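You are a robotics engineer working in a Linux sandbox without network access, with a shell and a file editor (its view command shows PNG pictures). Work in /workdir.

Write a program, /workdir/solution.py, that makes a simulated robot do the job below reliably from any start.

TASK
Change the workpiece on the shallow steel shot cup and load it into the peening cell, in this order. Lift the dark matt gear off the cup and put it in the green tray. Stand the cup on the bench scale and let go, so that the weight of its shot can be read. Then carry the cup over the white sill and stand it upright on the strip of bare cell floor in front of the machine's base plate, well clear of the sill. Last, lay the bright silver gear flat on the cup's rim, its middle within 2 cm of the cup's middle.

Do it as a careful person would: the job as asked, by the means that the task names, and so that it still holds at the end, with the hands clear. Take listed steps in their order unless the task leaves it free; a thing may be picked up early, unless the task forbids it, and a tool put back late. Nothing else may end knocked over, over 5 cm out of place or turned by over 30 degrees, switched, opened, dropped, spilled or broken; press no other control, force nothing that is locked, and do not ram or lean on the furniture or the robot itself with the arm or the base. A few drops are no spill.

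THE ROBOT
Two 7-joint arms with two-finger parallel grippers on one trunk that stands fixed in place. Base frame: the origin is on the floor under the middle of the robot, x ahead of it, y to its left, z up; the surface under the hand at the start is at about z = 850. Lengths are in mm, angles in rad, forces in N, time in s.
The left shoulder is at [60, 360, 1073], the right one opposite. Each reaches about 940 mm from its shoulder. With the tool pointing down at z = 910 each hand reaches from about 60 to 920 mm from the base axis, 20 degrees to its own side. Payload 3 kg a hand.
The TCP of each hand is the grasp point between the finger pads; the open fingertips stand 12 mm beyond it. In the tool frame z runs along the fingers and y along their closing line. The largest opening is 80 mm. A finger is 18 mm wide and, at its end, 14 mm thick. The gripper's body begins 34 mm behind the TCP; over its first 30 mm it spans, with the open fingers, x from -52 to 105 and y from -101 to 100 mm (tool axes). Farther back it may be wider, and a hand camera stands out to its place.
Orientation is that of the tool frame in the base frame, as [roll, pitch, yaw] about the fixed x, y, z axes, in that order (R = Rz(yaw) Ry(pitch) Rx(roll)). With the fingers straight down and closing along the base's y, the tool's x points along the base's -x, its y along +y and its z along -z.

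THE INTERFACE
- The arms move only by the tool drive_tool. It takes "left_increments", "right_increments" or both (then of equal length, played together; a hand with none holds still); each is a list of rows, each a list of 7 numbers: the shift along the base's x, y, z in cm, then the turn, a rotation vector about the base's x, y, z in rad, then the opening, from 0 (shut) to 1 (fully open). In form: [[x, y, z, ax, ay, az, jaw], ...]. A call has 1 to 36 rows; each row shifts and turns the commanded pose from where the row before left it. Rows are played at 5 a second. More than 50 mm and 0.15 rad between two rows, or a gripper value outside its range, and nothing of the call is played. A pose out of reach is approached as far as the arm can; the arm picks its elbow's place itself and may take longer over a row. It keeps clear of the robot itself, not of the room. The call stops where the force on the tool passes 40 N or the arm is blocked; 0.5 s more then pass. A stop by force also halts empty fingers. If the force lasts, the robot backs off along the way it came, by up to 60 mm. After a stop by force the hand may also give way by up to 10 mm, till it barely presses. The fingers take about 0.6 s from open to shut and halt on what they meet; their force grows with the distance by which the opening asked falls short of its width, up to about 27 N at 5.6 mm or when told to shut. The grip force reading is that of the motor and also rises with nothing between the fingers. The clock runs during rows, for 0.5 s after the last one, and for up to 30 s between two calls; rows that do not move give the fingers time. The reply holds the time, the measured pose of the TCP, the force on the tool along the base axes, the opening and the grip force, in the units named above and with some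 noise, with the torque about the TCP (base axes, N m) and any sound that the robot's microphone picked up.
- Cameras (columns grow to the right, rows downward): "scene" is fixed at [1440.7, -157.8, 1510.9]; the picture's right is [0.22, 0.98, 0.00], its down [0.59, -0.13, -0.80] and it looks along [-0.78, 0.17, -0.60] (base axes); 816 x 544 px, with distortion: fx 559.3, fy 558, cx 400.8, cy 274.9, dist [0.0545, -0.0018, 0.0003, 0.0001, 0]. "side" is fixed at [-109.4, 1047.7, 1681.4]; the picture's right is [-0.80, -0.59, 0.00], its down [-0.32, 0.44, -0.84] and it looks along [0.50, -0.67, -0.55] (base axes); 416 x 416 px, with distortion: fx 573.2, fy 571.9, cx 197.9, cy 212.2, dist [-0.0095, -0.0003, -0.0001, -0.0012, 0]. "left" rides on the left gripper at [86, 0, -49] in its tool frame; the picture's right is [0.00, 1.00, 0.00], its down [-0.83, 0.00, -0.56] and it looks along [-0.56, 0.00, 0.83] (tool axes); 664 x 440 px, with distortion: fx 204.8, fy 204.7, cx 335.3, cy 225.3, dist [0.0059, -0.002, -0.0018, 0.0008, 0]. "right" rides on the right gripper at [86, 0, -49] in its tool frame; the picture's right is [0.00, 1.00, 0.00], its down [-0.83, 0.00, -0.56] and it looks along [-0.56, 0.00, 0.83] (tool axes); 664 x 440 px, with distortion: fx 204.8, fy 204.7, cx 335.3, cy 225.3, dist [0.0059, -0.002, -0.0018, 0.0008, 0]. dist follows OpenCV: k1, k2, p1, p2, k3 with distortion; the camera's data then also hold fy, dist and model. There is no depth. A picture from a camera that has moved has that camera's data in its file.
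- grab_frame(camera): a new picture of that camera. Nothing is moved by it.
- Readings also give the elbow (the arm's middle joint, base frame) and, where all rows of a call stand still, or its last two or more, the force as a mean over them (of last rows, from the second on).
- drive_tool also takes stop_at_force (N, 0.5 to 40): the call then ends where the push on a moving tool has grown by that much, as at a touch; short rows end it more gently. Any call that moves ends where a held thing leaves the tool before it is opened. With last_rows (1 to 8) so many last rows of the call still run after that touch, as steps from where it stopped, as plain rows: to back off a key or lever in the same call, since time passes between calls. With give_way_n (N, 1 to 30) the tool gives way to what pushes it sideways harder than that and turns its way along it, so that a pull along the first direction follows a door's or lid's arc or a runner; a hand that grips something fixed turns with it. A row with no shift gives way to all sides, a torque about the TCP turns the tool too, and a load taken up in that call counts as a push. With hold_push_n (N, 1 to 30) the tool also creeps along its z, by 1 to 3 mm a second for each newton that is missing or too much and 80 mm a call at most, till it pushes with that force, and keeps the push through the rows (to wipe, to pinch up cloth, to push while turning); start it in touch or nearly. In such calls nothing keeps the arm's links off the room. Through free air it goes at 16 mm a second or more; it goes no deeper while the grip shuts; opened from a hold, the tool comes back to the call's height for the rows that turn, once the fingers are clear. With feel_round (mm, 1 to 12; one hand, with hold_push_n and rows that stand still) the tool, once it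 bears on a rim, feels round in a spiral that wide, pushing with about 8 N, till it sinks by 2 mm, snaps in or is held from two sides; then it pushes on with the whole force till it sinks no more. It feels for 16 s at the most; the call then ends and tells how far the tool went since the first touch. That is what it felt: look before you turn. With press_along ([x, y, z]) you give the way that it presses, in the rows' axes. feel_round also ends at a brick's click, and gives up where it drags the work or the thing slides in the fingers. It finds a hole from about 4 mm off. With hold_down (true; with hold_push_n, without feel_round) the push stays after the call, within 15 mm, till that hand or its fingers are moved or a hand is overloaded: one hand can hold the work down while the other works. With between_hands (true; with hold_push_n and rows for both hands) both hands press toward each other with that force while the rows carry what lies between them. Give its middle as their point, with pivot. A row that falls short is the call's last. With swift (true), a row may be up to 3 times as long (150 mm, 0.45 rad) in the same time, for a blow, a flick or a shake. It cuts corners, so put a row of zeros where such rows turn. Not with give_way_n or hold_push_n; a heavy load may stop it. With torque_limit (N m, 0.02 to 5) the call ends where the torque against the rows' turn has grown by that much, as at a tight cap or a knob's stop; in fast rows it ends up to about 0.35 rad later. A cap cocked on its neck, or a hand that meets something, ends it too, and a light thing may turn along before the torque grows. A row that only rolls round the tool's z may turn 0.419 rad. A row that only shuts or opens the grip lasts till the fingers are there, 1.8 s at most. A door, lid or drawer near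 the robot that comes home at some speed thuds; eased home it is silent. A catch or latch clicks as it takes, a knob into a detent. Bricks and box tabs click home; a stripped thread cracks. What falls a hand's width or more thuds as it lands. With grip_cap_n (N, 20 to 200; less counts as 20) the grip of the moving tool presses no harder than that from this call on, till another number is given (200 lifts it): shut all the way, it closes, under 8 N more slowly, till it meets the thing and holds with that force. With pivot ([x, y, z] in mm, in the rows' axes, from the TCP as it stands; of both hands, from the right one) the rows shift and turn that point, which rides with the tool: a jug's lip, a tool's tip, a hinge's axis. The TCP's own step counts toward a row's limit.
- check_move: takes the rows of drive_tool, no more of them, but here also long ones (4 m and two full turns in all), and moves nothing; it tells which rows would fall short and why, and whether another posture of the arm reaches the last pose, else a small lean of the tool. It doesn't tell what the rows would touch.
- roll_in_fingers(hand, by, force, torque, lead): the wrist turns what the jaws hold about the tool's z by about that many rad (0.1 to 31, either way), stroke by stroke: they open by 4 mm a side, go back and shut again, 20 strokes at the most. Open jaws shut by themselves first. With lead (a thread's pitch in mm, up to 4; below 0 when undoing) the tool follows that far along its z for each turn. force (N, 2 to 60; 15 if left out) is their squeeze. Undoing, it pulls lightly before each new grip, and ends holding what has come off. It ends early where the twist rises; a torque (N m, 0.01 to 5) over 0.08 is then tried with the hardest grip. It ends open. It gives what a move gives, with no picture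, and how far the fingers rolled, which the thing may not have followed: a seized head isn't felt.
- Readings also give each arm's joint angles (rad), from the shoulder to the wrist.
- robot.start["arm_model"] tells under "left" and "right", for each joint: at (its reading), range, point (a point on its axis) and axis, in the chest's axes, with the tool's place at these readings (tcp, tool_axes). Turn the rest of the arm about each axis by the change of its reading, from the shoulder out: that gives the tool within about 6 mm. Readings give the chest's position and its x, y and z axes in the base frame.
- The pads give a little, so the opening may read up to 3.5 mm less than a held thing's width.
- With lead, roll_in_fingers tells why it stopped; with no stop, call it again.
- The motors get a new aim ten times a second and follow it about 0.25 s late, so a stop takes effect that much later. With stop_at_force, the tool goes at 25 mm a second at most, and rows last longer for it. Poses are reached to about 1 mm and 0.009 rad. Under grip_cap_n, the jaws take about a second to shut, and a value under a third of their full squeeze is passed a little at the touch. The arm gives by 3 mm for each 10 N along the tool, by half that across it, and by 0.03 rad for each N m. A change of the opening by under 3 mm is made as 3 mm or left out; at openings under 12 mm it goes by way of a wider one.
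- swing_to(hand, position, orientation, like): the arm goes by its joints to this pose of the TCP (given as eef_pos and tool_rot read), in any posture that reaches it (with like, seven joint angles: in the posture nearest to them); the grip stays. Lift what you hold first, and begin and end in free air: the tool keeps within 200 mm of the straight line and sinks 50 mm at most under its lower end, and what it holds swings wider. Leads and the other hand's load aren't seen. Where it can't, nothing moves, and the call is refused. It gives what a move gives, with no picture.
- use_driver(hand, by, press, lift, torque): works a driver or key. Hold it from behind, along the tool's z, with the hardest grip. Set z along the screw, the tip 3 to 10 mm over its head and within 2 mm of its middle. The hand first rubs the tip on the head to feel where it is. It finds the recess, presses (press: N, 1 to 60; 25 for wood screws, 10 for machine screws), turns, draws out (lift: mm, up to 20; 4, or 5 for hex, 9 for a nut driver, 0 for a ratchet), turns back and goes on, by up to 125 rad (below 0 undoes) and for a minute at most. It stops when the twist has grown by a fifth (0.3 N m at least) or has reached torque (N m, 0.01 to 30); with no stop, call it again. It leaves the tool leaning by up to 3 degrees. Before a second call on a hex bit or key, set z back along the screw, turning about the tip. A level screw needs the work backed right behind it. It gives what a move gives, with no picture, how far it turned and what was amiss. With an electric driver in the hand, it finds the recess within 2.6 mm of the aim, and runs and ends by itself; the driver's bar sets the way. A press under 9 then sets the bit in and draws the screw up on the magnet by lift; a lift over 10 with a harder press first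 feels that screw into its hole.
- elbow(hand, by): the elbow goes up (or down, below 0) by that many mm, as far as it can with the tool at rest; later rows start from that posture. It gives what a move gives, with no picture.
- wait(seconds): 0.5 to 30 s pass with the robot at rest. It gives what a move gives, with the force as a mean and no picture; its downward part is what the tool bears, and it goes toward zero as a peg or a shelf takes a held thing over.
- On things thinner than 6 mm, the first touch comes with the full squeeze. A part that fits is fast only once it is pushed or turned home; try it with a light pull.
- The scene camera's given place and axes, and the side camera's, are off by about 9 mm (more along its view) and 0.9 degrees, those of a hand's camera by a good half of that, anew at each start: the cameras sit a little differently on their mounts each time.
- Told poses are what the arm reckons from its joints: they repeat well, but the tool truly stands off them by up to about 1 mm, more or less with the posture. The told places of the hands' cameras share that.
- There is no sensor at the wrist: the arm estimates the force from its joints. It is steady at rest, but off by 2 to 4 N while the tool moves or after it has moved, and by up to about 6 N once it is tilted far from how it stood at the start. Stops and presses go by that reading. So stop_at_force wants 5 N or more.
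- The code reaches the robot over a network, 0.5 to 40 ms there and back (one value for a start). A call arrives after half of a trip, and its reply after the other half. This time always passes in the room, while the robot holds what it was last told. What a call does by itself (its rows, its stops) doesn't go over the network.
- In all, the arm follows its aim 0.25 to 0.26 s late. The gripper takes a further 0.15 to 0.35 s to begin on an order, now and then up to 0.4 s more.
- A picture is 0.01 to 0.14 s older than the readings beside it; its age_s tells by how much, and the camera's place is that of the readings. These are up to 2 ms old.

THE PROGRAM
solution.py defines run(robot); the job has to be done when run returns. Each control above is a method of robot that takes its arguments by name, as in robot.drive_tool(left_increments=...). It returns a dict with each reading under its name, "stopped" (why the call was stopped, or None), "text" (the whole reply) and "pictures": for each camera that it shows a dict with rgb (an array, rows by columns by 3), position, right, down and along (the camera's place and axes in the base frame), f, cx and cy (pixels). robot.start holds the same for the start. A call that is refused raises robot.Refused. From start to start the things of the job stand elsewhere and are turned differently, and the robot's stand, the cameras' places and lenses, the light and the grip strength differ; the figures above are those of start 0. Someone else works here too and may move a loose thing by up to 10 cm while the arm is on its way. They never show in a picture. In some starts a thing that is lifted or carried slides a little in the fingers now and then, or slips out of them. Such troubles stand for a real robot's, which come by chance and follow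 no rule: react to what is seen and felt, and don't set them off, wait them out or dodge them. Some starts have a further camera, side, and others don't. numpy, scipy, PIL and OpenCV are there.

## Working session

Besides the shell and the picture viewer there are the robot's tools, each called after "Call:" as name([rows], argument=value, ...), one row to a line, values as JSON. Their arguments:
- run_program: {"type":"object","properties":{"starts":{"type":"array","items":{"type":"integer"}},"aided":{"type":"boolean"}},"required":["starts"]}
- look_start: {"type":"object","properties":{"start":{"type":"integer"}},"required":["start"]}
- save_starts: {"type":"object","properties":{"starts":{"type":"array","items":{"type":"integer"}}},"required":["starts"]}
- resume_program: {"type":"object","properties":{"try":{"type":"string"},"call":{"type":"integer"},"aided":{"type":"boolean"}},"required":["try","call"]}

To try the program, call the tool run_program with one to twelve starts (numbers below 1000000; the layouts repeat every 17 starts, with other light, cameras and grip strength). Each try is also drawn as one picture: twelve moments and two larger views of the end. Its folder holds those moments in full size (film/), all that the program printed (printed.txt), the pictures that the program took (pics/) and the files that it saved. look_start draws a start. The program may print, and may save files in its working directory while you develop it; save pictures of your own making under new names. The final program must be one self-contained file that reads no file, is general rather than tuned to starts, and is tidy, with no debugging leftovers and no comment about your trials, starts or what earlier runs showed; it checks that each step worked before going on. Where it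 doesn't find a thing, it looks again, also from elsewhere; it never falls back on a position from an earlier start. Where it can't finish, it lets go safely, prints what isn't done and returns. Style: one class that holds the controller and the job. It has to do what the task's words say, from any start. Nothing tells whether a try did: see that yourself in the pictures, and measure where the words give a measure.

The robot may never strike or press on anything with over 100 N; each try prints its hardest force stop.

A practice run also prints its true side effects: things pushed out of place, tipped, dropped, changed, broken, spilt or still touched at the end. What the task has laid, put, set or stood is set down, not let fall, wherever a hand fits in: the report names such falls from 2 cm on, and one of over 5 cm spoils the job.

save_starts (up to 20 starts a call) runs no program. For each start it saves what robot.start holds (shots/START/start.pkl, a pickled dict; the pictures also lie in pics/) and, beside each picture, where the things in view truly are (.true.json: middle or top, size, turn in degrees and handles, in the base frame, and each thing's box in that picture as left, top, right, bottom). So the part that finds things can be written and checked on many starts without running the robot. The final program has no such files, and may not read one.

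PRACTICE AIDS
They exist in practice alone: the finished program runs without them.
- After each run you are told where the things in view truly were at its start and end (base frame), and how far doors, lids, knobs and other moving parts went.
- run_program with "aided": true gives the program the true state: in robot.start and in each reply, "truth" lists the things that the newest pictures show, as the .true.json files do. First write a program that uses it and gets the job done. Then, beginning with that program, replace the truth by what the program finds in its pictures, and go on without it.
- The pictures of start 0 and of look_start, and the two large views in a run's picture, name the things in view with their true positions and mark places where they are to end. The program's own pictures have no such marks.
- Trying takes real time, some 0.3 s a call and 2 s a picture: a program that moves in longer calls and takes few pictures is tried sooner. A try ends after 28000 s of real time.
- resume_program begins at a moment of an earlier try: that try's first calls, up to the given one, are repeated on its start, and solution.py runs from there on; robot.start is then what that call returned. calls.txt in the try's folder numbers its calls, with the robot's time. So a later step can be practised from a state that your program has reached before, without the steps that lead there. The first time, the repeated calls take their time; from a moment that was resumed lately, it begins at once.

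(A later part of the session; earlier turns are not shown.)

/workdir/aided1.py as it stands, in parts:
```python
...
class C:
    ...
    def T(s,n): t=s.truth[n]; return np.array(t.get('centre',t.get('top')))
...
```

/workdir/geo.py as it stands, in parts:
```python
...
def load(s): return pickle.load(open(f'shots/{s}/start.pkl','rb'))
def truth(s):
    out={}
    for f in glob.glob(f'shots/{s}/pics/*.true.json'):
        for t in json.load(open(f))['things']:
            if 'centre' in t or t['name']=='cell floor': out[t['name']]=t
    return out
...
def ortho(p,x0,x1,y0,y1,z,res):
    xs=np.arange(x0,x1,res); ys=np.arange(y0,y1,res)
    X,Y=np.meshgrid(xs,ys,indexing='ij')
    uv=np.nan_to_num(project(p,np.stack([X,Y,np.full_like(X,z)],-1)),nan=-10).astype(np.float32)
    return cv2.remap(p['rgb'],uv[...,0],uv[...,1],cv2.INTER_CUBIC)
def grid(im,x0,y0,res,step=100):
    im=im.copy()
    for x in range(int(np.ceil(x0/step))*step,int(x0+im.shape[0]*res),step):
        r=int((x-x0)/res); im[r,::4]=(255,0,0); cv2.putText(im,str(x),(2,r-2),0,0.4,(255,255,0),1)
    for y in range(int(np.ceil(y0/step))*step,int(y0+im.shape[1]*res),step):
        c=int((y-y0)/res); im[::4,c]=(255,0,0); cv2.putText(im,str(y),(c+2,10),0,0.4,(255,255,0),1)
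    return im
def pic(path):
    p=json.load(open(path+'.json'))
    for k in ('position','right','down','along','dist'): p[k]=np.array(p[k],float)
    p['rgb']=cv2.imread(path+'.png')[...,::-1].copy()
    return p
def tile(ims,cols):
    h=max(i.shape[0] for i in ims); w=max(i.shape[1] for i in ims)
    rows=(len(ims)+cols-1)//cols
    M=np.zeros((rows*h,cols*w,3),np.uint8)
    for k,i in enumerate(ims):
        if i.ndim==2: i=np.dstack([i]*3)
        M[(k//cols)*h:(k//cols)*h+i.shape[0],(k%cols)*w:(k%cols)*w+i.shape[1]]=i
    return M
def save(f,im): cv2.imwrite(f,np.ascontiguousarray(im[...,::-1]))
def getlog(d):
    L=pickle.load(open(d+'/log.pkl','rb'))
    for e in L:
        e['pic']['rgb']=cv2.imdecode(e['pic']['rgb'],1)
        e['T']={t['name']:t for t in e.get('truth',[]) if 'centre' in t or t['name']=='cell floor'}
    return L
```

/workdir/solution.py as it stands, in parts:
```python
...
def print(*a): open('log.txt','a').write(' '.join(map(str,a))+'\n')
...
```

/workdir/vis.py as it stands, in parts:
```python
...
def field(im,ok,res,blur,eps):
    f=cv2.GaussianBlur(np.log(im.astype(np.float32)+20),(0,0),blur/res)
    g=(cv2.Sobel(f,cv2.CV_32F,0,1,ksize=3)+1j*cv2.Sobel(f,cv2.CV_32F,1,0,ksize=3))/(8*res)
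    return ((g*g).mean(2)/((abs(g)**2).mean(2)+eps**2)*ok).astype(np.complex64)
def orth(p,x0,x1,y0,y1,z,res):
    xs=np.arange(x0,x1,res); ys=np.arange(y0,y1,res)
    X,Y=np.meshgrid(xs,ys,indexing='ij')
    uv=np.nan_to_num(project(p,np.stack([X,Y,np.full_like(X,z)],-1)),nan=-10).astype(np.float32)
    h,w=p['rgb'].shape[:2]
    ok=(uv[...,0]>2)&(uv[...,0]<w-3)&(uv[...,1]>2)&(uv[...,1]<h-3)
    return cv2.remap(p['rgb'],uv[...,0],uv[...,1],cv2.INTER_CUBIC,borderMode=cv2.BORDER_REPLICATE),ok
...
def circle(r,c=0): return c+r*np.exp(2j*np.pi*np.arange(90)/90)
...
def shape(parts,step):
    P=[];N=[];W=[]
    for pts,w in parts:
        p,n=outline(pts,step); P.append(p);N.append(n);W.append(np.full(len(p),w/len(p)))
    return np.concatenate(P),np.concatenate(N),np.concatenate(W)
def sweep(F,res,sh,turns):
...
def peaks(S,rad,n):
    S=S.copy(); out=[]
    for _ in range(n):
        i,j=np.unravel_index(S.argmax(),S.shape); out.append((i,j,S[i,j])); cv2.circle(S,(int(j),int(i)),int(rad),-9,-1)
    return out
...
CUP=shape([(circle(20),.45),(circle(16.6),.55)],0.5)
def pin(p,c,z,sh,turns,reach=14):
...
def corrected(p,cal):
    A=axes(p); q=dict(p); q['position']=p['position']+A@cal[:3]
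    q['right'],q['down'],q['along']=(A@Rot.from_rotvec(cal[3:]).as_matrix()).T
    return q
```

View /workdir/v/a.png

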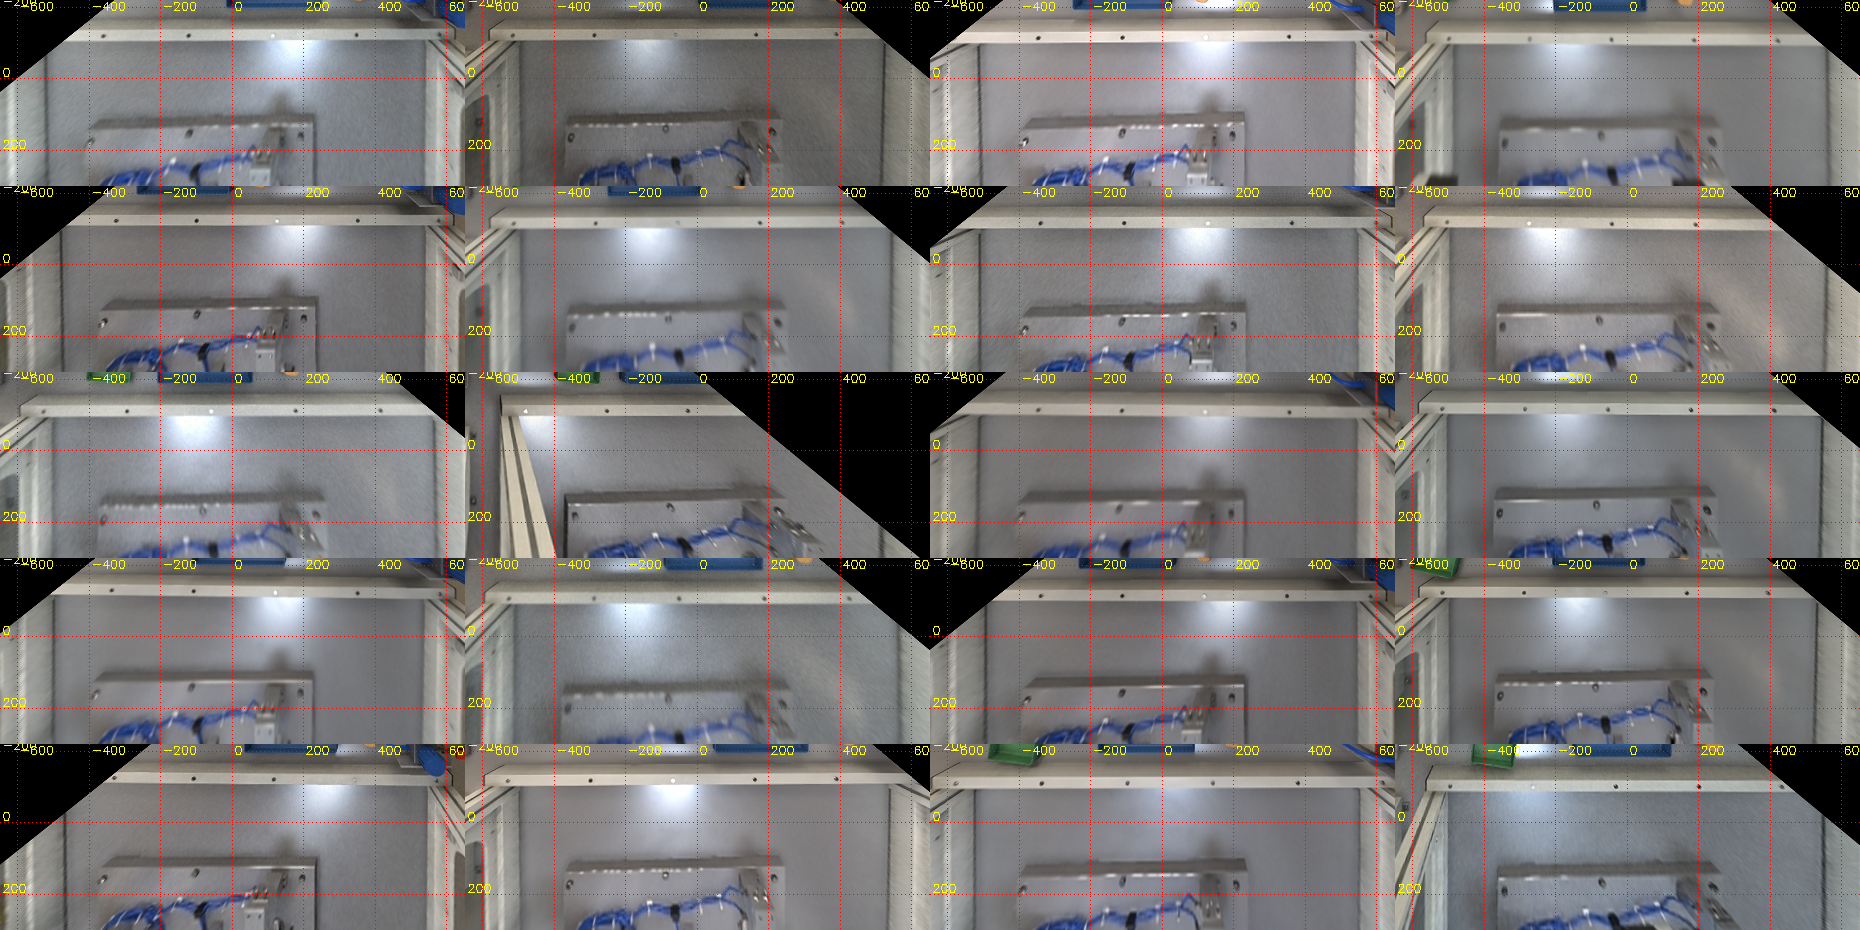

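```bash
cd /workdir; cat > t4.py <<'E'
from vis import *
def line_scores(p,x0,x1,z,res,kern,y0,y1):
    pass
def sill(p,z):
    c=p['position']; res=2.; x0=c[0]-40; y0=c[1]-600
    im,ok=orth(p,x0,x0+560,y0,y0+1200,z,res)
    g=np.log(im.astype(np.float32)+10); w=g[...,:2].mean(2)+ (g[...,1]-g[...,2])
    sat=g.max(2)-g.min(2)
    a=cv2.blur(w,(5,3)); sh=lambda m,k:np.roll(m,-k,0)
    step=np.minimum(sh(a,-3),sh(a,-9))-np.maximum(sh(a,3),sh(a,8))
    good=ok&sh(ok,-12)&sh(ok,10)&(sh(sat,-3)<.3)
    e=np.clip(step/.12,-.5,1)*good+.3*np.clip(sh(a,-1)-sh(a,1),-.3,.3)*good; e[:12]=0; e[-12:]=0
    best=None; H,W=e.shape
    for sl in np.arange(-.05,.051,.005):
        s=cv2.warpAffine(e.astype(np.float32),np.float32([[1,0,0],[sl,1,-sl*W/2]]),(W,H),flags=cv2.INTER_LINEAR|cv2.WARP_INVERSE_MAP).sum(1)*res
        if best is None or s.max()>best[0]: best=(s.max(),x0+s.argmax()*res,sl,s)
    s=best[3].copy(); i=s.argmax(); s[max(0,i-10):i+10]=0
    return best[:3]+(s.max(),)
if __name__=='__main__':
    rows=[]
    items=[]
    for d in sorted(glob.glob('runs/00[34]*')):
        L=getlog(d); c=[e['T']['cell floor']['top'] for e in L if 'cell floor' in e['T']][0]
        items+=[(d[-7:],e['pic'],c) for e in L if e['tag']=='cell']
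    for s in range(20):
        d=load(s); items+=[(s,d['pictures'][h],truth(s)['cell floor']['top']) for h in ('left','right')]
    items+=[('near',pic('runs/002_start0/pics/%s_right'%n),[878,30]) for n in ('067','070','004','006')]
    o=[]
    for tag,p,c in items:
        sc,x,sl,sec=sill(p,880.)
        t=(x-p['position'][0])/(p['position'][2]-880)
        if sc>300 and abs(x-c[0]+120)<25: rows.append((t,x-c[0]))
        o.append('%s %d/%d %.0f t%.1f'%(tag,sc,sec,x-c[0],t))
    print(' | '.join(o))
    rows=np.array(rows); print(np.polyfit(rows[:,0],rows[:,1],1))
E
python3 t4.py
```

```text
_start0 753/260 -137 t0.9 | _start0 810/330 -124 t0.9 | start15 1036/289 -130 t1.1 | start15 827/365 -136 t1.1 | start16 666/398 -134 t0.9 | start16 854/423 -132 t0.9 | start35 715/430 -137 t0.9 | start35 801/403 -134 t0.9 | start37 864/407 -137 t1.0 | start37 887/306 -128 t1.1 | start38 741/458 -138 t0.9 | start38 791/441 -128 t0.9 | start39 861/606 -131 t0.9 | start39 694/649 -128 t0.9 | start40 784/451 -123 t0.9 | start40 431/202 83 t1.6 | start43 872/674 -130 t1.1 | start43 931/705 -134 t1.0 | start44 797/490 -138 t0.9 | start44 753/442 -118 t0.9 | start45 754/518 -129 t0.9 | start45 798/492 -135 t0.9 | start47 603/457 -134 t0.9 | start47 882/434 -132 t0.9 | start49 1145/350 -135 t1.2 | start49 939/289 -128 t1.2 | 0 805/279 -135 t1.0 | 0 842/277 -125 t1.6 | 1 775/441 -136 t0.4 | 1 709/489 -137 t0.9 | 2 832/367 -126 t0.7 | 2 825/380 -126 t1.6 | 3 909/275 -132 t0.7 | 3 471/248 -115 t1.9 | 4 926/334 -144 t0.6 | 4 357/270 -124 t1.8 | 5 883/515 -130 t1.0 | 5 436/337 -123 t0.8 | 6 1026/386 -133 t1.3 | 6 727/374 72 t1.4 | 7 880/375 -136 t0.6 | 7 593/288 -117 t1.1 | 8 741/382 -146 t1.5 | 8 397/330 -126 t0.9 | 9 754/551 -138 t0.6 | 9 928/629 -141 t1.3 | 10 893/438 -133 t0.7 | 10 548/361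 62 t1.3 | 11 1071/339 -136 t1.2 | 11 504/386 -138 t1.7 | 12 996/626 -116 t1.4 | 12 946/595 -137 t1.1 | 13 670/464 -132 t0.4 | 13 698/440 -119 t1.0 | 14 786/372 -126 t0.8 | 14 793/268 -133 t1.4 | 15 1069/258 -129 t1.2 | 15 714/280 -139 t1.3 | 16 635/474 -139 t0.6 | 16 805/383 -128 t1.0 | 17 986/244 -128 t1.2 | 17 577/396 62 t1.2 | 18 1042/488 -112 t1.5 | 18 848/463 -131 t1.0 | 19 866/402 -129 t0.9 | 19 657/413 -132 t1.0 | near 637/427 -132 t0.4 | near 321/291 52 t1.7 | near 1061/327 -120 t1.6 | near 760/327 -104 t2.8
[  10.64708698 -141.27395964]
```

```bash
cd /workdir; cat > t5.py <<'E'
from vis import *
cal=np.r_[3.13,-3.4,1.28,np.radians([.08,.15,-.12])]
ims=[]
for z in (880.,886.,892.):
  for n in ('070','067','033','004'):
    p=corrected(pic('runs/002_start0/pics/%s_right'%n),cal)
    ims.append(grid(ortho(p,690,790,-130,60,z,.5),690,-130,.5,20))
save('v/a.png',tile(ims,4))
E
python3 t5.py
```

```text
(no output)
```

View /workdir/v/a.png

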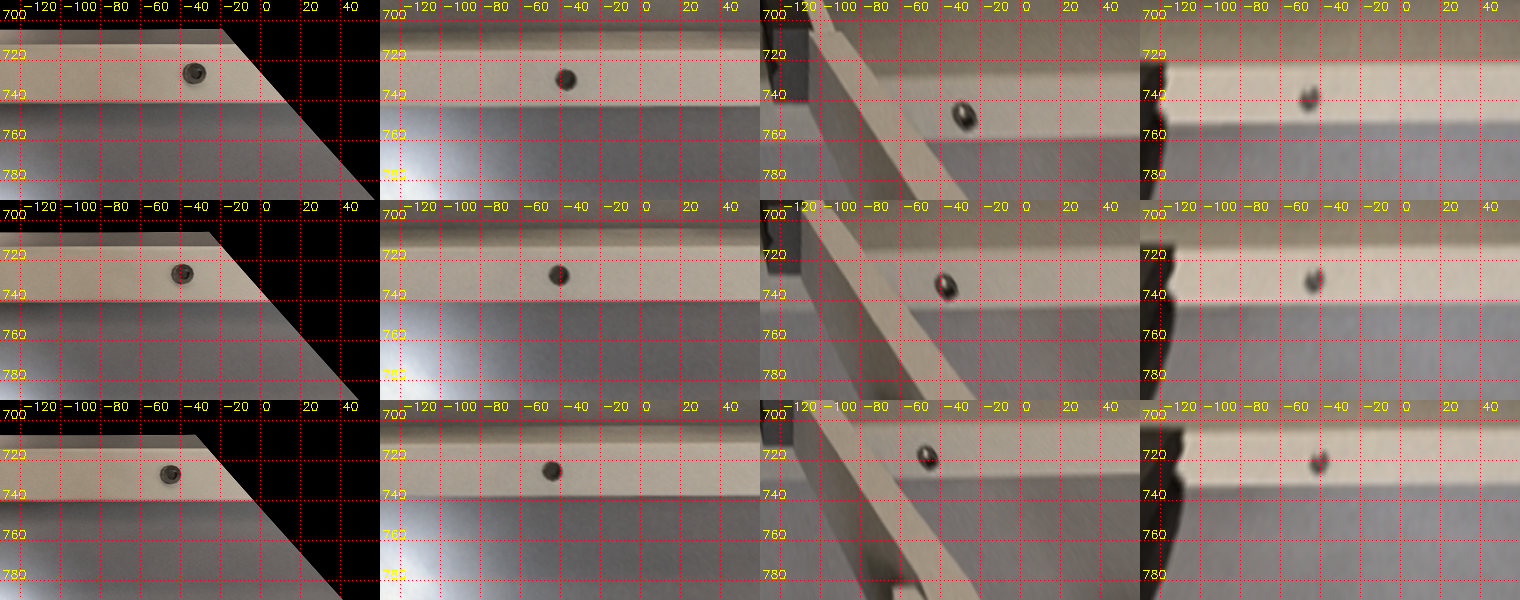

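```bash
cd /workdir; cat > t6.py <<'E'
from vis import *
from t4 import sill
def plate(p,xs):
    res=2.; x0=xs+120; y0=p['position'][1]-800
    im,ok=orth(p,x0,x0+400,y0,y0+1600,850.,res)
    g=np.log(im.astype(np.float32)+10); a=cv2.blur(g.mean(2),(7,5)); sh=lambda m,k:np.roll(m,-k,0)
    before=np.minimum(sh(a,-14),sh(a,-24)); flat=abs(sh(a,-14)-sh(a,-24))
    dark=np.minimum(before,sh(a,12)+.05)-a-flat
    e=np.where(ok&sh(ok,12),np.clip(dark/.05,0,1),0)-.5
    e=cv2.dilate(e.astype(np.float32),np.ones((5,1)))
    cs=np.cumsum(e,1); gain=cs-np.minimum.accumulate(cs,1); gain[:25]=0; gain[120:]=0
    i,j=np.unravel_index(gain.argmax(),gain.shape); k=cs[i,:j+1].argmin()
    blue=((g[...,2]-g[...,0])>.5)&ok; blue[:i]=0
    by=y0+np.nonzero(blue)[1]*res
    return gain[i,j]*res,x0+i*res,y0+k*res,y0+j*res,by
for d in sorted(glob.glob('runs/004*')):
    L=getlog(d); c=[e['T']['cell floor']['top'] for e in L if 'cell floor' in e['T']][0]
    P=[e['pic'] for e in L if e['tag']=='cell']
    S=[sill(p,888.) for p in P]; xs=max(S)[1]
    o='%s sill %.0f'%(d[-7:],xs-c[0])
    for p in P:
        sc,x,ya,yb,by=plate(p,xs)
        o+=' | %d x %.0f y %.0f..%.0f blue n%d %s'%(sc,x-c[0],ya-c[1],yb-c[1],len(by),np.percentile(by,[5,50,95]).round()-c[1] if len(by) else '')
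    print(o)
E
python3 t6.py
cat > t7.py <<'E'
from vis import *
import time,sys
def rrect(a,b,r,c=0):
    return c+np.concatenate([s*(a/2-r)+1j*t*(b/2-r)+r*np.exp(1j*(k*np.pi/2+np.linspace(0,np.pi/2,7))) for k,(s,t) in enumerate([(1,1),(-1,1),(-1,-1),(1,-1)])])
SCALE=shape([(rrect(170,220,19),.6),(rrect(61,24,1,-86j),.25),(circle(9,55-85j),.15)],1.)
TRAY=shape([(rrect(250,115,8),1)],1.)
res=2.5
if __name__=='__main__':
  for d in sorted(glob.glob('runs/00[34]*')):
    L=getlog(d); T={}
    for e in L[:6]: T.update(e['T'])
    o=d[-7:]
    for e in L:
        if e['tag'] not in ('survey','over scale'): continue
        p=e['pic']; c=p['position']; x0=150; y0=c[1]-450; t0=time.time()
        im,ok=orth(p,x0,x0+560,y0,y0+900,868.,res)
        F=field(im,ok,res,2.,.004); F=cv2.GaussianBlur(F.real,(0,0),.7)+1j*cv2.GaussianBlur(F.imag,(0,0),.7)
        S,A=sweep(F.astype(np.complex64),res,SCALE,np.radians(np.arange(0,360,3)))
        i,j,v=peaks(S,30,1)[0]; t=T['bench scale']; er=np.array([x0+i*res,y0+j*res])-t['centre'][:2]
        o+=' | %.2f '%v+('(%.0f %.0f %.0f)'%(*er,(np.degrees(A[i,j])-t['yaw']+180)%360-180) if abs(er).max()<30 else 'XX')
    print(o,round(time.time()-t0,2))
E
python3 t7.py
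```

```text
start35 sill -140 | 264 x 108 y -364..228 blue n2068 [-362. -234.   -6.] | 286 x 96 y -350..242 blue n1719 [-328. -208.   38.]
start37 sill -138 | 254 x 116 y -386..232 blue n2159 [-358. -230.   14.] | 305 x 112 y -354..262 blue n1410 [-300. -210.   44.]
start38 sill -134 | 264 x 96 y -338..236 blue n1850 [-338. -212.   15.] | 274 x 108 y -353..251 blue n1488 [-311. -215.   49.]
start39 sill -137 | 281 x 115 y -370..238 blue n2300 [-354. -230.   22.] | 295 x 113 y -373..261 blue n1557 [-316. -211.   53.]
start40 sill -131 | 312 x 123 y -365..271 blue n1938 [-323. -215.   41.] | 273 x 117 y -359..217 blue n2439 [-317. -193.   77.]
start43 sill -142 | 271 x 126 y -407..231 blue n1506 [-367. -263.   -9.] | 305 x 106 y -366..252 blue n2368 [-330. -208.   54.]
start44 sill -144 | 283 x 98 y -372..228 blue n1908 [-348. -232.   -4.] | 281 x 132 y -374..274 blue n1751 [-320. -218.   40.]
start45 sill -141 | 281 x 115 y -368..230 blue n1876 [-352. -231.   -6.] | 299 x 99 y -363..239 blue n2041 [-329. -207.   43.]
start47 sill -140 | 284 x 98 y -349..227 blue n1844 [-337. -213.    1.] | 277 x 104 y -347..249 blue n1728 [-327. -215.   39.]
start49 sill -143 | 310 x 117 y -383..241 blue n2346 [-355. -239.   21.] | 296 x 123 y -364..262 blue n3024 [-308. -182.   96.]
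_start0 | 0.78 (-4 -4 0) | 0.41 XX | 0.69 (-4 -2 0) | 0.44 (4 -15 -180) | 0.36 XX 0.24
start15 | 0.75 (1 -2 0) | 0.40 XX | 0.71 (1 3 0) | 0.44 (-4 -23 -180) | 0.38 XX 0.24
start16 | 0.61 (-2 10 -1) | 0.37 XX | 0.62 (-2 -2 -1) | 0.40 XX | 0.32 (-2 11 -4) 0.23
start35 | 0.74 (-4 -1 0) | 0.44 XX | 0.61 (-4 -6 0) | 0.61 (-6 -10 -3) 0.31
start37 | 0.74 (-6 0 -1) | 0.39 XX | 0.77 (-4 -2 -1) | 0.74 (4 -1 2) 0.25
start38 | 0.67 (-0 14 2) | 0.60 (-0 -0 -1) | 0.41 XX | 0.75 (2 2 -1) 0.22
start39 | 0.68 (-0 -0 -2) | 0.44 XX | 0.73 (2 -4 -2) | 0.56 (4 2 -2) 0.25
start40 | 0.75 (2 2 -1) | 0.46 XX | 0.67 (2 -0 -1) | 0.45 XX 0.2
start43 | 0.73 (-1 -2 0) | 0.39 XX | 0.78 (-4 -3 0) | 0.75 (-4 0 0) 0.25
start44 | 0.73 (-3 -1 -2) | 0.34 XX | 0.72 (-8 -3 -2) | 0.54 (4 2 1) 0.2
start45 | 0.59 (8 5 3) | 0.42 XX | 0.56 (2 4 0) | 0.74 (-2 -2 0) 0.21
start47 | 0.67 (3 3 -2) | 0.47 XX | 0.60 (-2 10 1) | 0.41 XX 0.28
start49 | 0.62 (-6 8 0) | 0.41 XX | 0.56 (-2 -6 0) | 0.43 (4 -14 177) 0.23
```

```bash
cd /workdir; cat > t8.py <<'E'
from vis import *
np.set_printoptions(precision=2,suppress=True,linewidth=220)
cals={'runs/003_start0':np.r_[3.13,-3.4,1.28,np.radians([.08,.15,-.12])]}
rs=np.arange(15,21.6,.4); print(' '*16,rs)
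for d,cal in cals.items():
    for e in getlog(d):
        if e['tag'] in ('pre shot cup','put shot cup','over cup'):
            t=e['T']['shot cup']; z=t['foot_top_z'][1]; p=corrected(e['pic'],cal)
            q,k,sc=pin(p,t['centre'],z,CUP,[0])
            im,ok=orth(p,q[0]-30,q[0]+30,q[1]-30,q[1]+30,z,.25); F=field(im,ok,.25,.3,.1)
            u=np.exp(1j*np.linspace(0,2*np.pi,180))
            print(e['tag'].ljust(16),np.array([(ndi.map_coordinates(F,[120+r*u.real*4,120+r*u.imag*4],order=1)*np.conj(u)**2).real.mean() for r in rs]))
for d in sorted(glob.glob('runs/00[34]*')):
    L=getlog(d); T={}
    for e in L[:6]: T.update(e['T'])
    o=d[-7:]
    for e,names in ((L[5],('finished parts tray',)),(L[2],('raw parts tray','nail brush','bench scale'))):
        p=e['pic']; im,ok=orth(p,300,600,p['position'][1]-300,p['position'][1]+300,860.,4); g=np.log(im[ok]+10.); wb=np.median(g-g.mean(1,keepdims=True),0)
        o+=' wb %s'%wb
        for n in names:
            c=np.array(T[n]['centre']); im,ok=orth(p,c[0]-8,c[0]+8,c[1]-8,c[1]+8,c[2]+(12 if 'brush' in n else 0),2)
            g=np.median(np.log(im.reshape(-1,3)+10.),0)-wb; o+=' %s G%.2f B%.2f'%(n[:3],g[1]-(g[0]+g[2])/2,g[2]-g[0])
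        if 'bench scale' in names:
            t=T['bench scale']; c=t['centre'][0]+1j*t['centre'][1]-86j*np.exp(1j*np.radians(t['yaw']))
            im,ok=orth(p,c.real-9,c.real+9,c.imag-9,c.imag+9,868,1); g=np.log(im.reshape(-1,3)+10.)-wb; o+=' lcd G%.2f'%np.median(g[:,1]-(g[:,0]+g[:,2])/2)
    print(o)
E
python3 t8.py
```

```text
                 [15.  15.4 15.8 16.2 16.6 17.  17.4 17.8 18.2 18.6 19.  19.4 19.8 20.2 20.6 21.  21.4]
pre shot cup     [0.35 0.73 0.88 0.75 0.55 0.4  0.28 0.21 0.16 0.21 0.34 0.48 0.44 0.35 0.27 0.24 0.18]
put shot cup     [0.22 0.6  0.78 0.7  0.51 0.36 0.27 0.23 0.2  0.2  0.28 0.4  0.39 0.3  0.19 0.08 0.04]
pre shot cup     [0.13 0.49 0.69 0.68 0.48 0.26 0.24 0.23 0.2  0.18 0.19 0.29 0.34 0.29 0.18 0.08 0.04]
put shot cup     [0.34 0.8  0.92 0.88 0.6  0.3  0.12 0.11 0.1  0.2  0.33 0.56 0.61 0.59 0.44 0.29 0.14]
over cup         [0.32 0.6  0.78 0.8  0.51 0.24 0.08 0.19 0.34 0.39 0.34 0.3  0.33 0.37 0.25 0.1  0.05]
_start0 wb [ 0.08 -0.   -0.08] fin G0.35 B0.18 wb [ 0.01  0.   -0.01] raw G0.00 B0.88 nai G0.06 B-0.66 ben G0.02 B-0.07 lcd G0.09
start15 wb [ 0.05  0.   -0.05] fin G0.35 B0.18 wb [ 0.02  0.01 -0.03] raw G-0.01 B0.76 nai G0.01 B-0.31 ben G0.01 B-0.04 lcd G0.08
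start16 wb [ 0.02  0.   -0.03] fin G0.41 B0.12 wb [ 0.02  0.   -0.02] raw G-0.01 B0.11 nai G0.06 B-0.65 ben G0.02 B-0.04 lcd G0.09
start35 wb [ 0.05  0.01 -0.06] fin G0.35 B0.05 wb [ 0.    0.   -0.01] raw G-0.01 B0.73 nai G0.07 B-0.69 ben G0.02 B-0.07 lcd G0.09
start37 wb [ 0.03  0.   -0.04] fin G0.44 B0.13 wb [ 0.04 -0.01 -0.02] raw G0.04 B0.02 nai G0.07 B-0.64 ben G0.02 B-0.07 lcd G0.08
start38 wb [ 0.01  0.   -0.02] fin G0.40 B0.09 wb [ 0.03 -0.   -0.02] raw G-0.00 B0.79 nai G0.07 B-0.67 ben G0.03 B-0.08 lcd G0.09
start39 wb [ 0.04  0.   -0.05] fin G0.36 B0.08 wb [ 0.02  0.   -0.02] raw G-0.02 B0.70 nai G0.07 B-0.73 ben G0.01 B-0.08 lcd G0.05
start40 wb [ 0.04  0.   -0.05] fin G0.40 B0.11 wb [ 0.    0.   -0.01] raw G-0.00 B0.84 nai G0.08 B-0.68 ben G0.01 B-0.05 lcd G0.09
start43 wb [ 0.    0.   -0.02] fin G0.29 B0.01 wb [ 0.04 -0.   -0.03] raw G-0.02 B0.68 nai G0.07 B-0.70 ben G0.02 B-0.06 lcd G0.03
start44 wb [ 0.01  0.01 -0.03] fin G0.29 B0.02 wb [ 0.03 -0.   -0.02] raw G-0.01 B0.71 nai G0.07 B-0.68 ben G0.03 B-0.07 lcd G0.09
start45 wb [ 0.04  0.   -0.04] fin G0.44 B0.12 wb [ 0.04 -0.01 -0.04] raw G0.01 B0.74 nai G0.08 B-0.66 ben G0.02 B-0.09 lcd G0.03
start47 wb [ 0.03 -0.01 -0.04] fin G0.34 B0.05 wb [ 0.05 -0.   -0.04] raw G-0.01 B0.78 nai G0.07 B-0.69 ben G0.02 B-0.06 lcd G0.08
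start49 wb [ 0.01  0.01 -0.02] fin G0.33 B0.22 wb [ 0.05 -0.   -0.05] raw G-0.06 B0.35 nai G0.01 B-0.04 ben G0.01 B-0.03 lcd G0.07
```

```bash
cd /workdir && ls && cat aided1.py
```

```text
aided1.py
geo.py
lg.py
mont.py
pics
runs
shots
solution.py
start0
summ.py
t1.py
t2.py
t3.py
t4.py
t5.py
t6.py
t7.py
t8.py
v
vis.py
import numpy as np, pickle, cv2
from scipy.spatial.transform import Rotation as Rot
DOWN=np.diag([-1.,1,-1])
SIDE={'left':-1,'right':1}
def ori(yaw,tilt): return Rot.from_euler('ZY',[yaw,tilt]).as_matrix()@DOWN
def fwd(yaw): return np.array([np.cos(yaw),np.sin(yaw)])
class C:
    def __init__(s,robot):
        s.r=robot; s.st=robot.start; s.jaw={'left':80.,'right':80.}
        s.truth={}; s.note(robot.start); s.log=[]
        s.aim={h:np.array([*s.st[h+'_eef_pos'],0,0]) for h in SIDE}
        s.sh={'left':np.array([60,360,1073.]),'right':np.array([60,-360,1073.])}
        s.B=850.
    def note(s,r):
        for t in r.get('truth',[]):
            if 'centre' in t or t['name']=='cell floor': s.truth[t['name']]=t
    def T(s,n): t=s.truth[n]; return np.array(t.get('centre',t.get('top')))
    def pose(s,h): return np.array(s.st[h+'_eef_pos']),Rot.from_euler('xyz',s.st[h+'_tool_rot']).as_matrix()
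    def az(s,h,p): d=np.array(p[:2])-s.sh[h][:2]; return np.arctan2(d[1],d[0])
    def stretch(s,h,q):
        z=ori(q[3],q[4])[:,2]; d=np.array(q[:3])-207*z-s.sh[h]; a=d@z
        return np.hypot(a,np.linalg.norm(d-a*z)-88)
    def go(s,goals,speed=200,ease=True,**k):
        n=1
        for h,q in goals.items():
            d=np.array(q)-s.aim[h]
            n=max(n,np.linalg.norm(d[:3])/(speed/5),np.linalg.norm(d[3:])/0.14)
        n=int(np.ceil(n*(1.3 if ease else 1)))+(1 if ease else 0)
        w=np.minimum(np.minimum(np.arange(n)+1,np.arange(n)[::-1]+1),max(1,min(4,n//5+1))) if ease else np.ones(n)
        t=np.r_[0,np.cumsum(w)]/w.sum()
        rows={}
        for h,q in goals.items():
            P=s.aim[h]+t[:,None]*(np.array(q)-s.aim[h])
            rows[h]=[[*map(float,(b[:3]-a[:3])/10),*map(float,Rot.from_matrix(ori(*b[3:])@ori(*a[3:]).T).as_rotvec()),s.jaw[h]/80] for a,b in zip(P,P[1:])]
        for i in range(0,n,36):
            r=s.r.drive_tool(**{h+'_increments':v[i:i+36] for h,v in rows.items()},**k); s.st=r
            if r['stopped']: break
        for h,q in goals.items():
            p,R=s.pose(h)
            s.aim[h]=np.array(q,float)
            e=Rot.from_matrix(R@ori(*q[3:]).T).as_rotvec()
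            print(r['clock'],h,np.round(q,2),'err',np.round(p-q[:3],1),np.round(e,3),'F',r[h+'_ft_force'],'w',r[h+'_grip_width'],r[h+'_finger_force'],'str',round(s.stretch(h,q)),r[h+'_joint angles'],r['stopped'],[l for l in r['text'].split('\n') if 'sound' in l or 'short' in l or 'heard' in l])
            if r['stopped']:
                yaw=np.arctan2(-R[0,1],R[1,1]); yaw=q[3]+(yaw-q[3]+np.pi)%(2*np.pi)-np.pi
                s.aim[h]=np.array([*p,yaw if abs(yaw-q[3])>.02 else q[3],q[4]])
        return r['stopped']
    def to(s,h,xy=None,z=None,yaw=None,tilt=None,**k):
        q=s.aim[h].copy()
        if xy is not None: q[:2]=xy[:2]
        for i,v in ((2,z),(3,yaw),(4,tilt)):
            if v is not None: q[i]=v
        return s.go({h:q},**k)
    def grip(s,h,w):
        s.jaw[h]=w; s.st=s.r.drive_tool(**{h+'_increments':[[0,0,0,0,0,0,w/80]]})
        print('  grip',h,w,s.st[h+'_grip_width'],s.st[h+'_finger_force'],s.st[h+'_ft_force'])
        return s.st[h+'_grip_width']
    def look(s,h,tag):
        r=s.r.grab_frame(camera=h); s.note(r); p=dict(r['pictures'][h])
        p['rgb']=cv2.imencode('.png',p['rgb'])[1]
        s.log.append(dict(tag=tag,hand=h,pic=p,pose=s.pose(h),aim=s.aim[h].copy(),truth=r['truth'],width=s.st[h+'_grip_width'],clock=s.st['clock']))
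        print('  look',tag,{t['name']:(t['centre'],t['tilt']) for t in r['truth'] if t['name'] in ('matt gear','bright gear','shot cup') })
    def view(s,h,p,top,yaw,tilt,tag,height=125,ahead=45):
        c=ori(yaw,tilt)@[86,0,-49]
        q=[*(np.array(p[:2])-ahead*fwd(yaw)-c[:2]),top+height-c[2],yaw,tilt]
        if s.aim[h][2]<q[2]-5: s.to(h,z=q[2])
        s.go({h:q}); s.look(h,tag)
    def tips(s,tilt): return 12*np.cos(tilt)+9*np.sin(tilt)
    def choose_yaw(s,h,name,tilt,prefer=0):
        p=s.T(name)[:2]; best=None
        for rho in np.arange(-1.4,3.2,0.1):
            yaw=s.az(h,p)+SIDE[h]*rho
            st=s.stretch(h,[*p,900,yaw,tilt])
            if not 250<st<700: continue
            y=fwd(yaw+np.pi/2); pts=np.array([p+a*y+b*fwd(yaw) for a in (-44,-30,30,44) for b in (-9,9)])
            d=25
            for n,t in s.truth.items():
                if 'size' not in t or n=='cell floor' or np.linalg.norm(s.T(n)[:2]-p)<10: continue
                if 'gear' in n or 'cup' in n or 'ring' in n: d=min(d,np.linalg.norm(pts-s.T(n)[:2],axis=1).min()-21); continue
                a=np.radians(t['yaw']); l=np.abs((pts-s.T(n)[:2])@np.array([fwd(a),fwd(a+np.pi/2)]).T)-np.array(t['size'][:2])/2
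                d=min(d,l.max(1).min())
            sc=d-4*abs(yaw-prefer)
            if best is None or sc>best[0]: best=(sc,yaw,d)
        print('  yaw',best); return best[1]
    def pick(s,h,name,tilt,up,touch=False):
        hh=14 if 'cup' in name else 10
        yaw=s.choose_yaw(h,name,tilt); s.jaw[h]=56
        for i in range(3):
            p=s.T(name); s.view(h,p,p[2]+hh/2,yaw,tilt,'pre '+name)
            if np.linalg.norm(s.T(name)-p)<3: break
            print('MOVED',name,p,s.T(name)); yaw=s.choose_yaw(h,name,tilt)
        p=s.T(name); foot=p[2]-hh/2; t=s.tips(tilt)
        s.to(h,p,foot+hh+t+8)
        if touch:
            s.to(h,z=s.B+t+5,stop_at_force=8,speed=25,ease=False); s.to(h,z=s.B+t-6,stop_at_force=7,speed=8,ease=False)
            s.to(h,z=foot+t+up,speed=60)
        else: s.to(h,z=foot+t+up,stop_at_force=8,speed=25,ease=False)
        s.grip(h,0); s.below=t+up
        s.to(h,z=max(s.B+40,foot+20)+s.below,speed=80); s.look(h,'held '+name)
    def place(s,h,p,z,name):
        s.to(h,p,speed=100)
        s.to(h,z=z+s.below+6,stop_at_force=8,speed=25,ease=False); s.to(h,z=z+s.below-6,stop_at_force=7,speed=8,ease=False)
        s.grip(h,54); s.to(h,z=z+s.below+40,speed=100)
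        q=s.aim[h]; s.view(h,p,z+(14 if 'cup' in name else 10),q[3],q[4],'put '+name)
    def park(s,h):
        s.to(h,z=max(1060,s.aim[h][2])); s.go({h:[380,-SIDE[h]*520,1120,0,0]},speed=240)
    def job(s):
        t=np.radians(20)
        s.go({'left':[520,220,1170,0,0],'right':[520,-200,1170,0,0]},speed=240); s.look('left','cell'); s.look('right','cell')
        s.go({'left':[470,120,1060,0,t],'right':[470,-460,1060,0,t]},speed=240); s.look('left','survey'); s.look('right','survey')
        s.go({'left':[440,360,1080,0,t],'right':[470,-170,1060,0,t]},speed=240); s.look('left','survey'); s.look('right','survey')
        s.park('left'); h='right'
        p=s.T('matt gear'); a=s.az(h,p)
        for yaw,tilt,hh in ((a-0.8,0.4,150),(a,0,125),(a+1.2,0.4,150)): s.view(h,s.T('matt gear'),874,yaw,tilt,'calib',hh)
        s.pick(h,'matt gear',0,2,touch=True)
        p=s.T('finished parts tray'); a=np.radians(s.truth['finished parts tray']['yaw'])+np.pi/2; b=s.az(h,p)+.3; a=b+(a-b+np.pi/2)%np.pi-np.pi/2
        s.to(h,p[:2]+40*fwd(a),yaw=a,speed=150); s.look(h,'over tray')
        s.place(h,s.T('finished parts tray'),854,'matt gear')
        cf=s.T('cell floor'); best=None
        for g in SIDE:
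            y=np.clip(s.sh[g][1],cf[1]-240,cf[1]+110); x=cf[0]-12
            for tilt in np.radians([10,15,20,25,30]):
                q=[x,y,865,s.az(g,[x,y])+SIDE[g]*np.pi*.95,tilt]
                far=max(s.stretch(g,[*s.T(n)[:2],900,s.az(g,s.T(n))+np.pi,tilt]) for n in ('bench scale','bright gear'))
                if max(far,s.stretch(g,q))<695:
                    c=tilt*100+far/10
                    if best is None or c<best[0]: best=(c,g,q)
        print('PLAN',best); _,g,q=best
        h=g if max(s.stretch(g,[*s.T(n)[:2],900,0,0]) for n in ('bench scale','shot cup'))<660 else 'left'
        if h!='right': s.park('right'); s.to(h,s.T('shot cup'),1060,speed=240)
        s.pick(h,'shot cup',0,1.5)
        p=s.T('bench scale'); s.to(h,p[:2]+30*fwd(0),yaw=0,speed=120); s.look(h,'over scale')
        s.place(h,s.T('bench scale'),868,'shot cup'); s.st=s.r.wait(seconds=2)
        if h!=g: s.park(h); h=g; s.to(h,s.T('shot cup'),1060,speed=240)
        s.pick(h,'shot cup',q[4],1.2)
        s.to(h,[s.aim[h][0],q[1]],s.B+40+s.below,speed=120)
        s.to(h,[cf[0]-230,q[1]],s.B+49+s.below,yaw=q[3],speed=120); s.look(h,'carry cup')
        s.to(h,q,speed=120); s.look(h,'over floor')
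        s.place(h,q,850,'shot cup')
        s.to(h,z=980); s.to(h,[cf[0]-300,q[1]]); 
        s.pick(h,'bright gear',q[4],1.2)
        s.to(h,[max(s.aim[h][0],420),q[1]],speed=150)
        s.to(h,[cf[0]-230,q[1]],s.B+49+s.below,yaw=q[3],speed=150)
        s.view(h,s.T('shot cup'),864,q[3],q[4],'over cup',height=s.aim[h][2]+(ori(q[3],q[4])@[86,0,-49])[2]-864,ahead=10)
        s.place(h,s.T('shot cup'),864,'bright gear')
        s.to(h,z=1000); s.to(h,[cf[0]-300,q[1]],1060)
def run(robot):
    c=C(robot)
    try: c.job()
    finally: pickle.dump(c.log,open('log.pkl','wb'))
```

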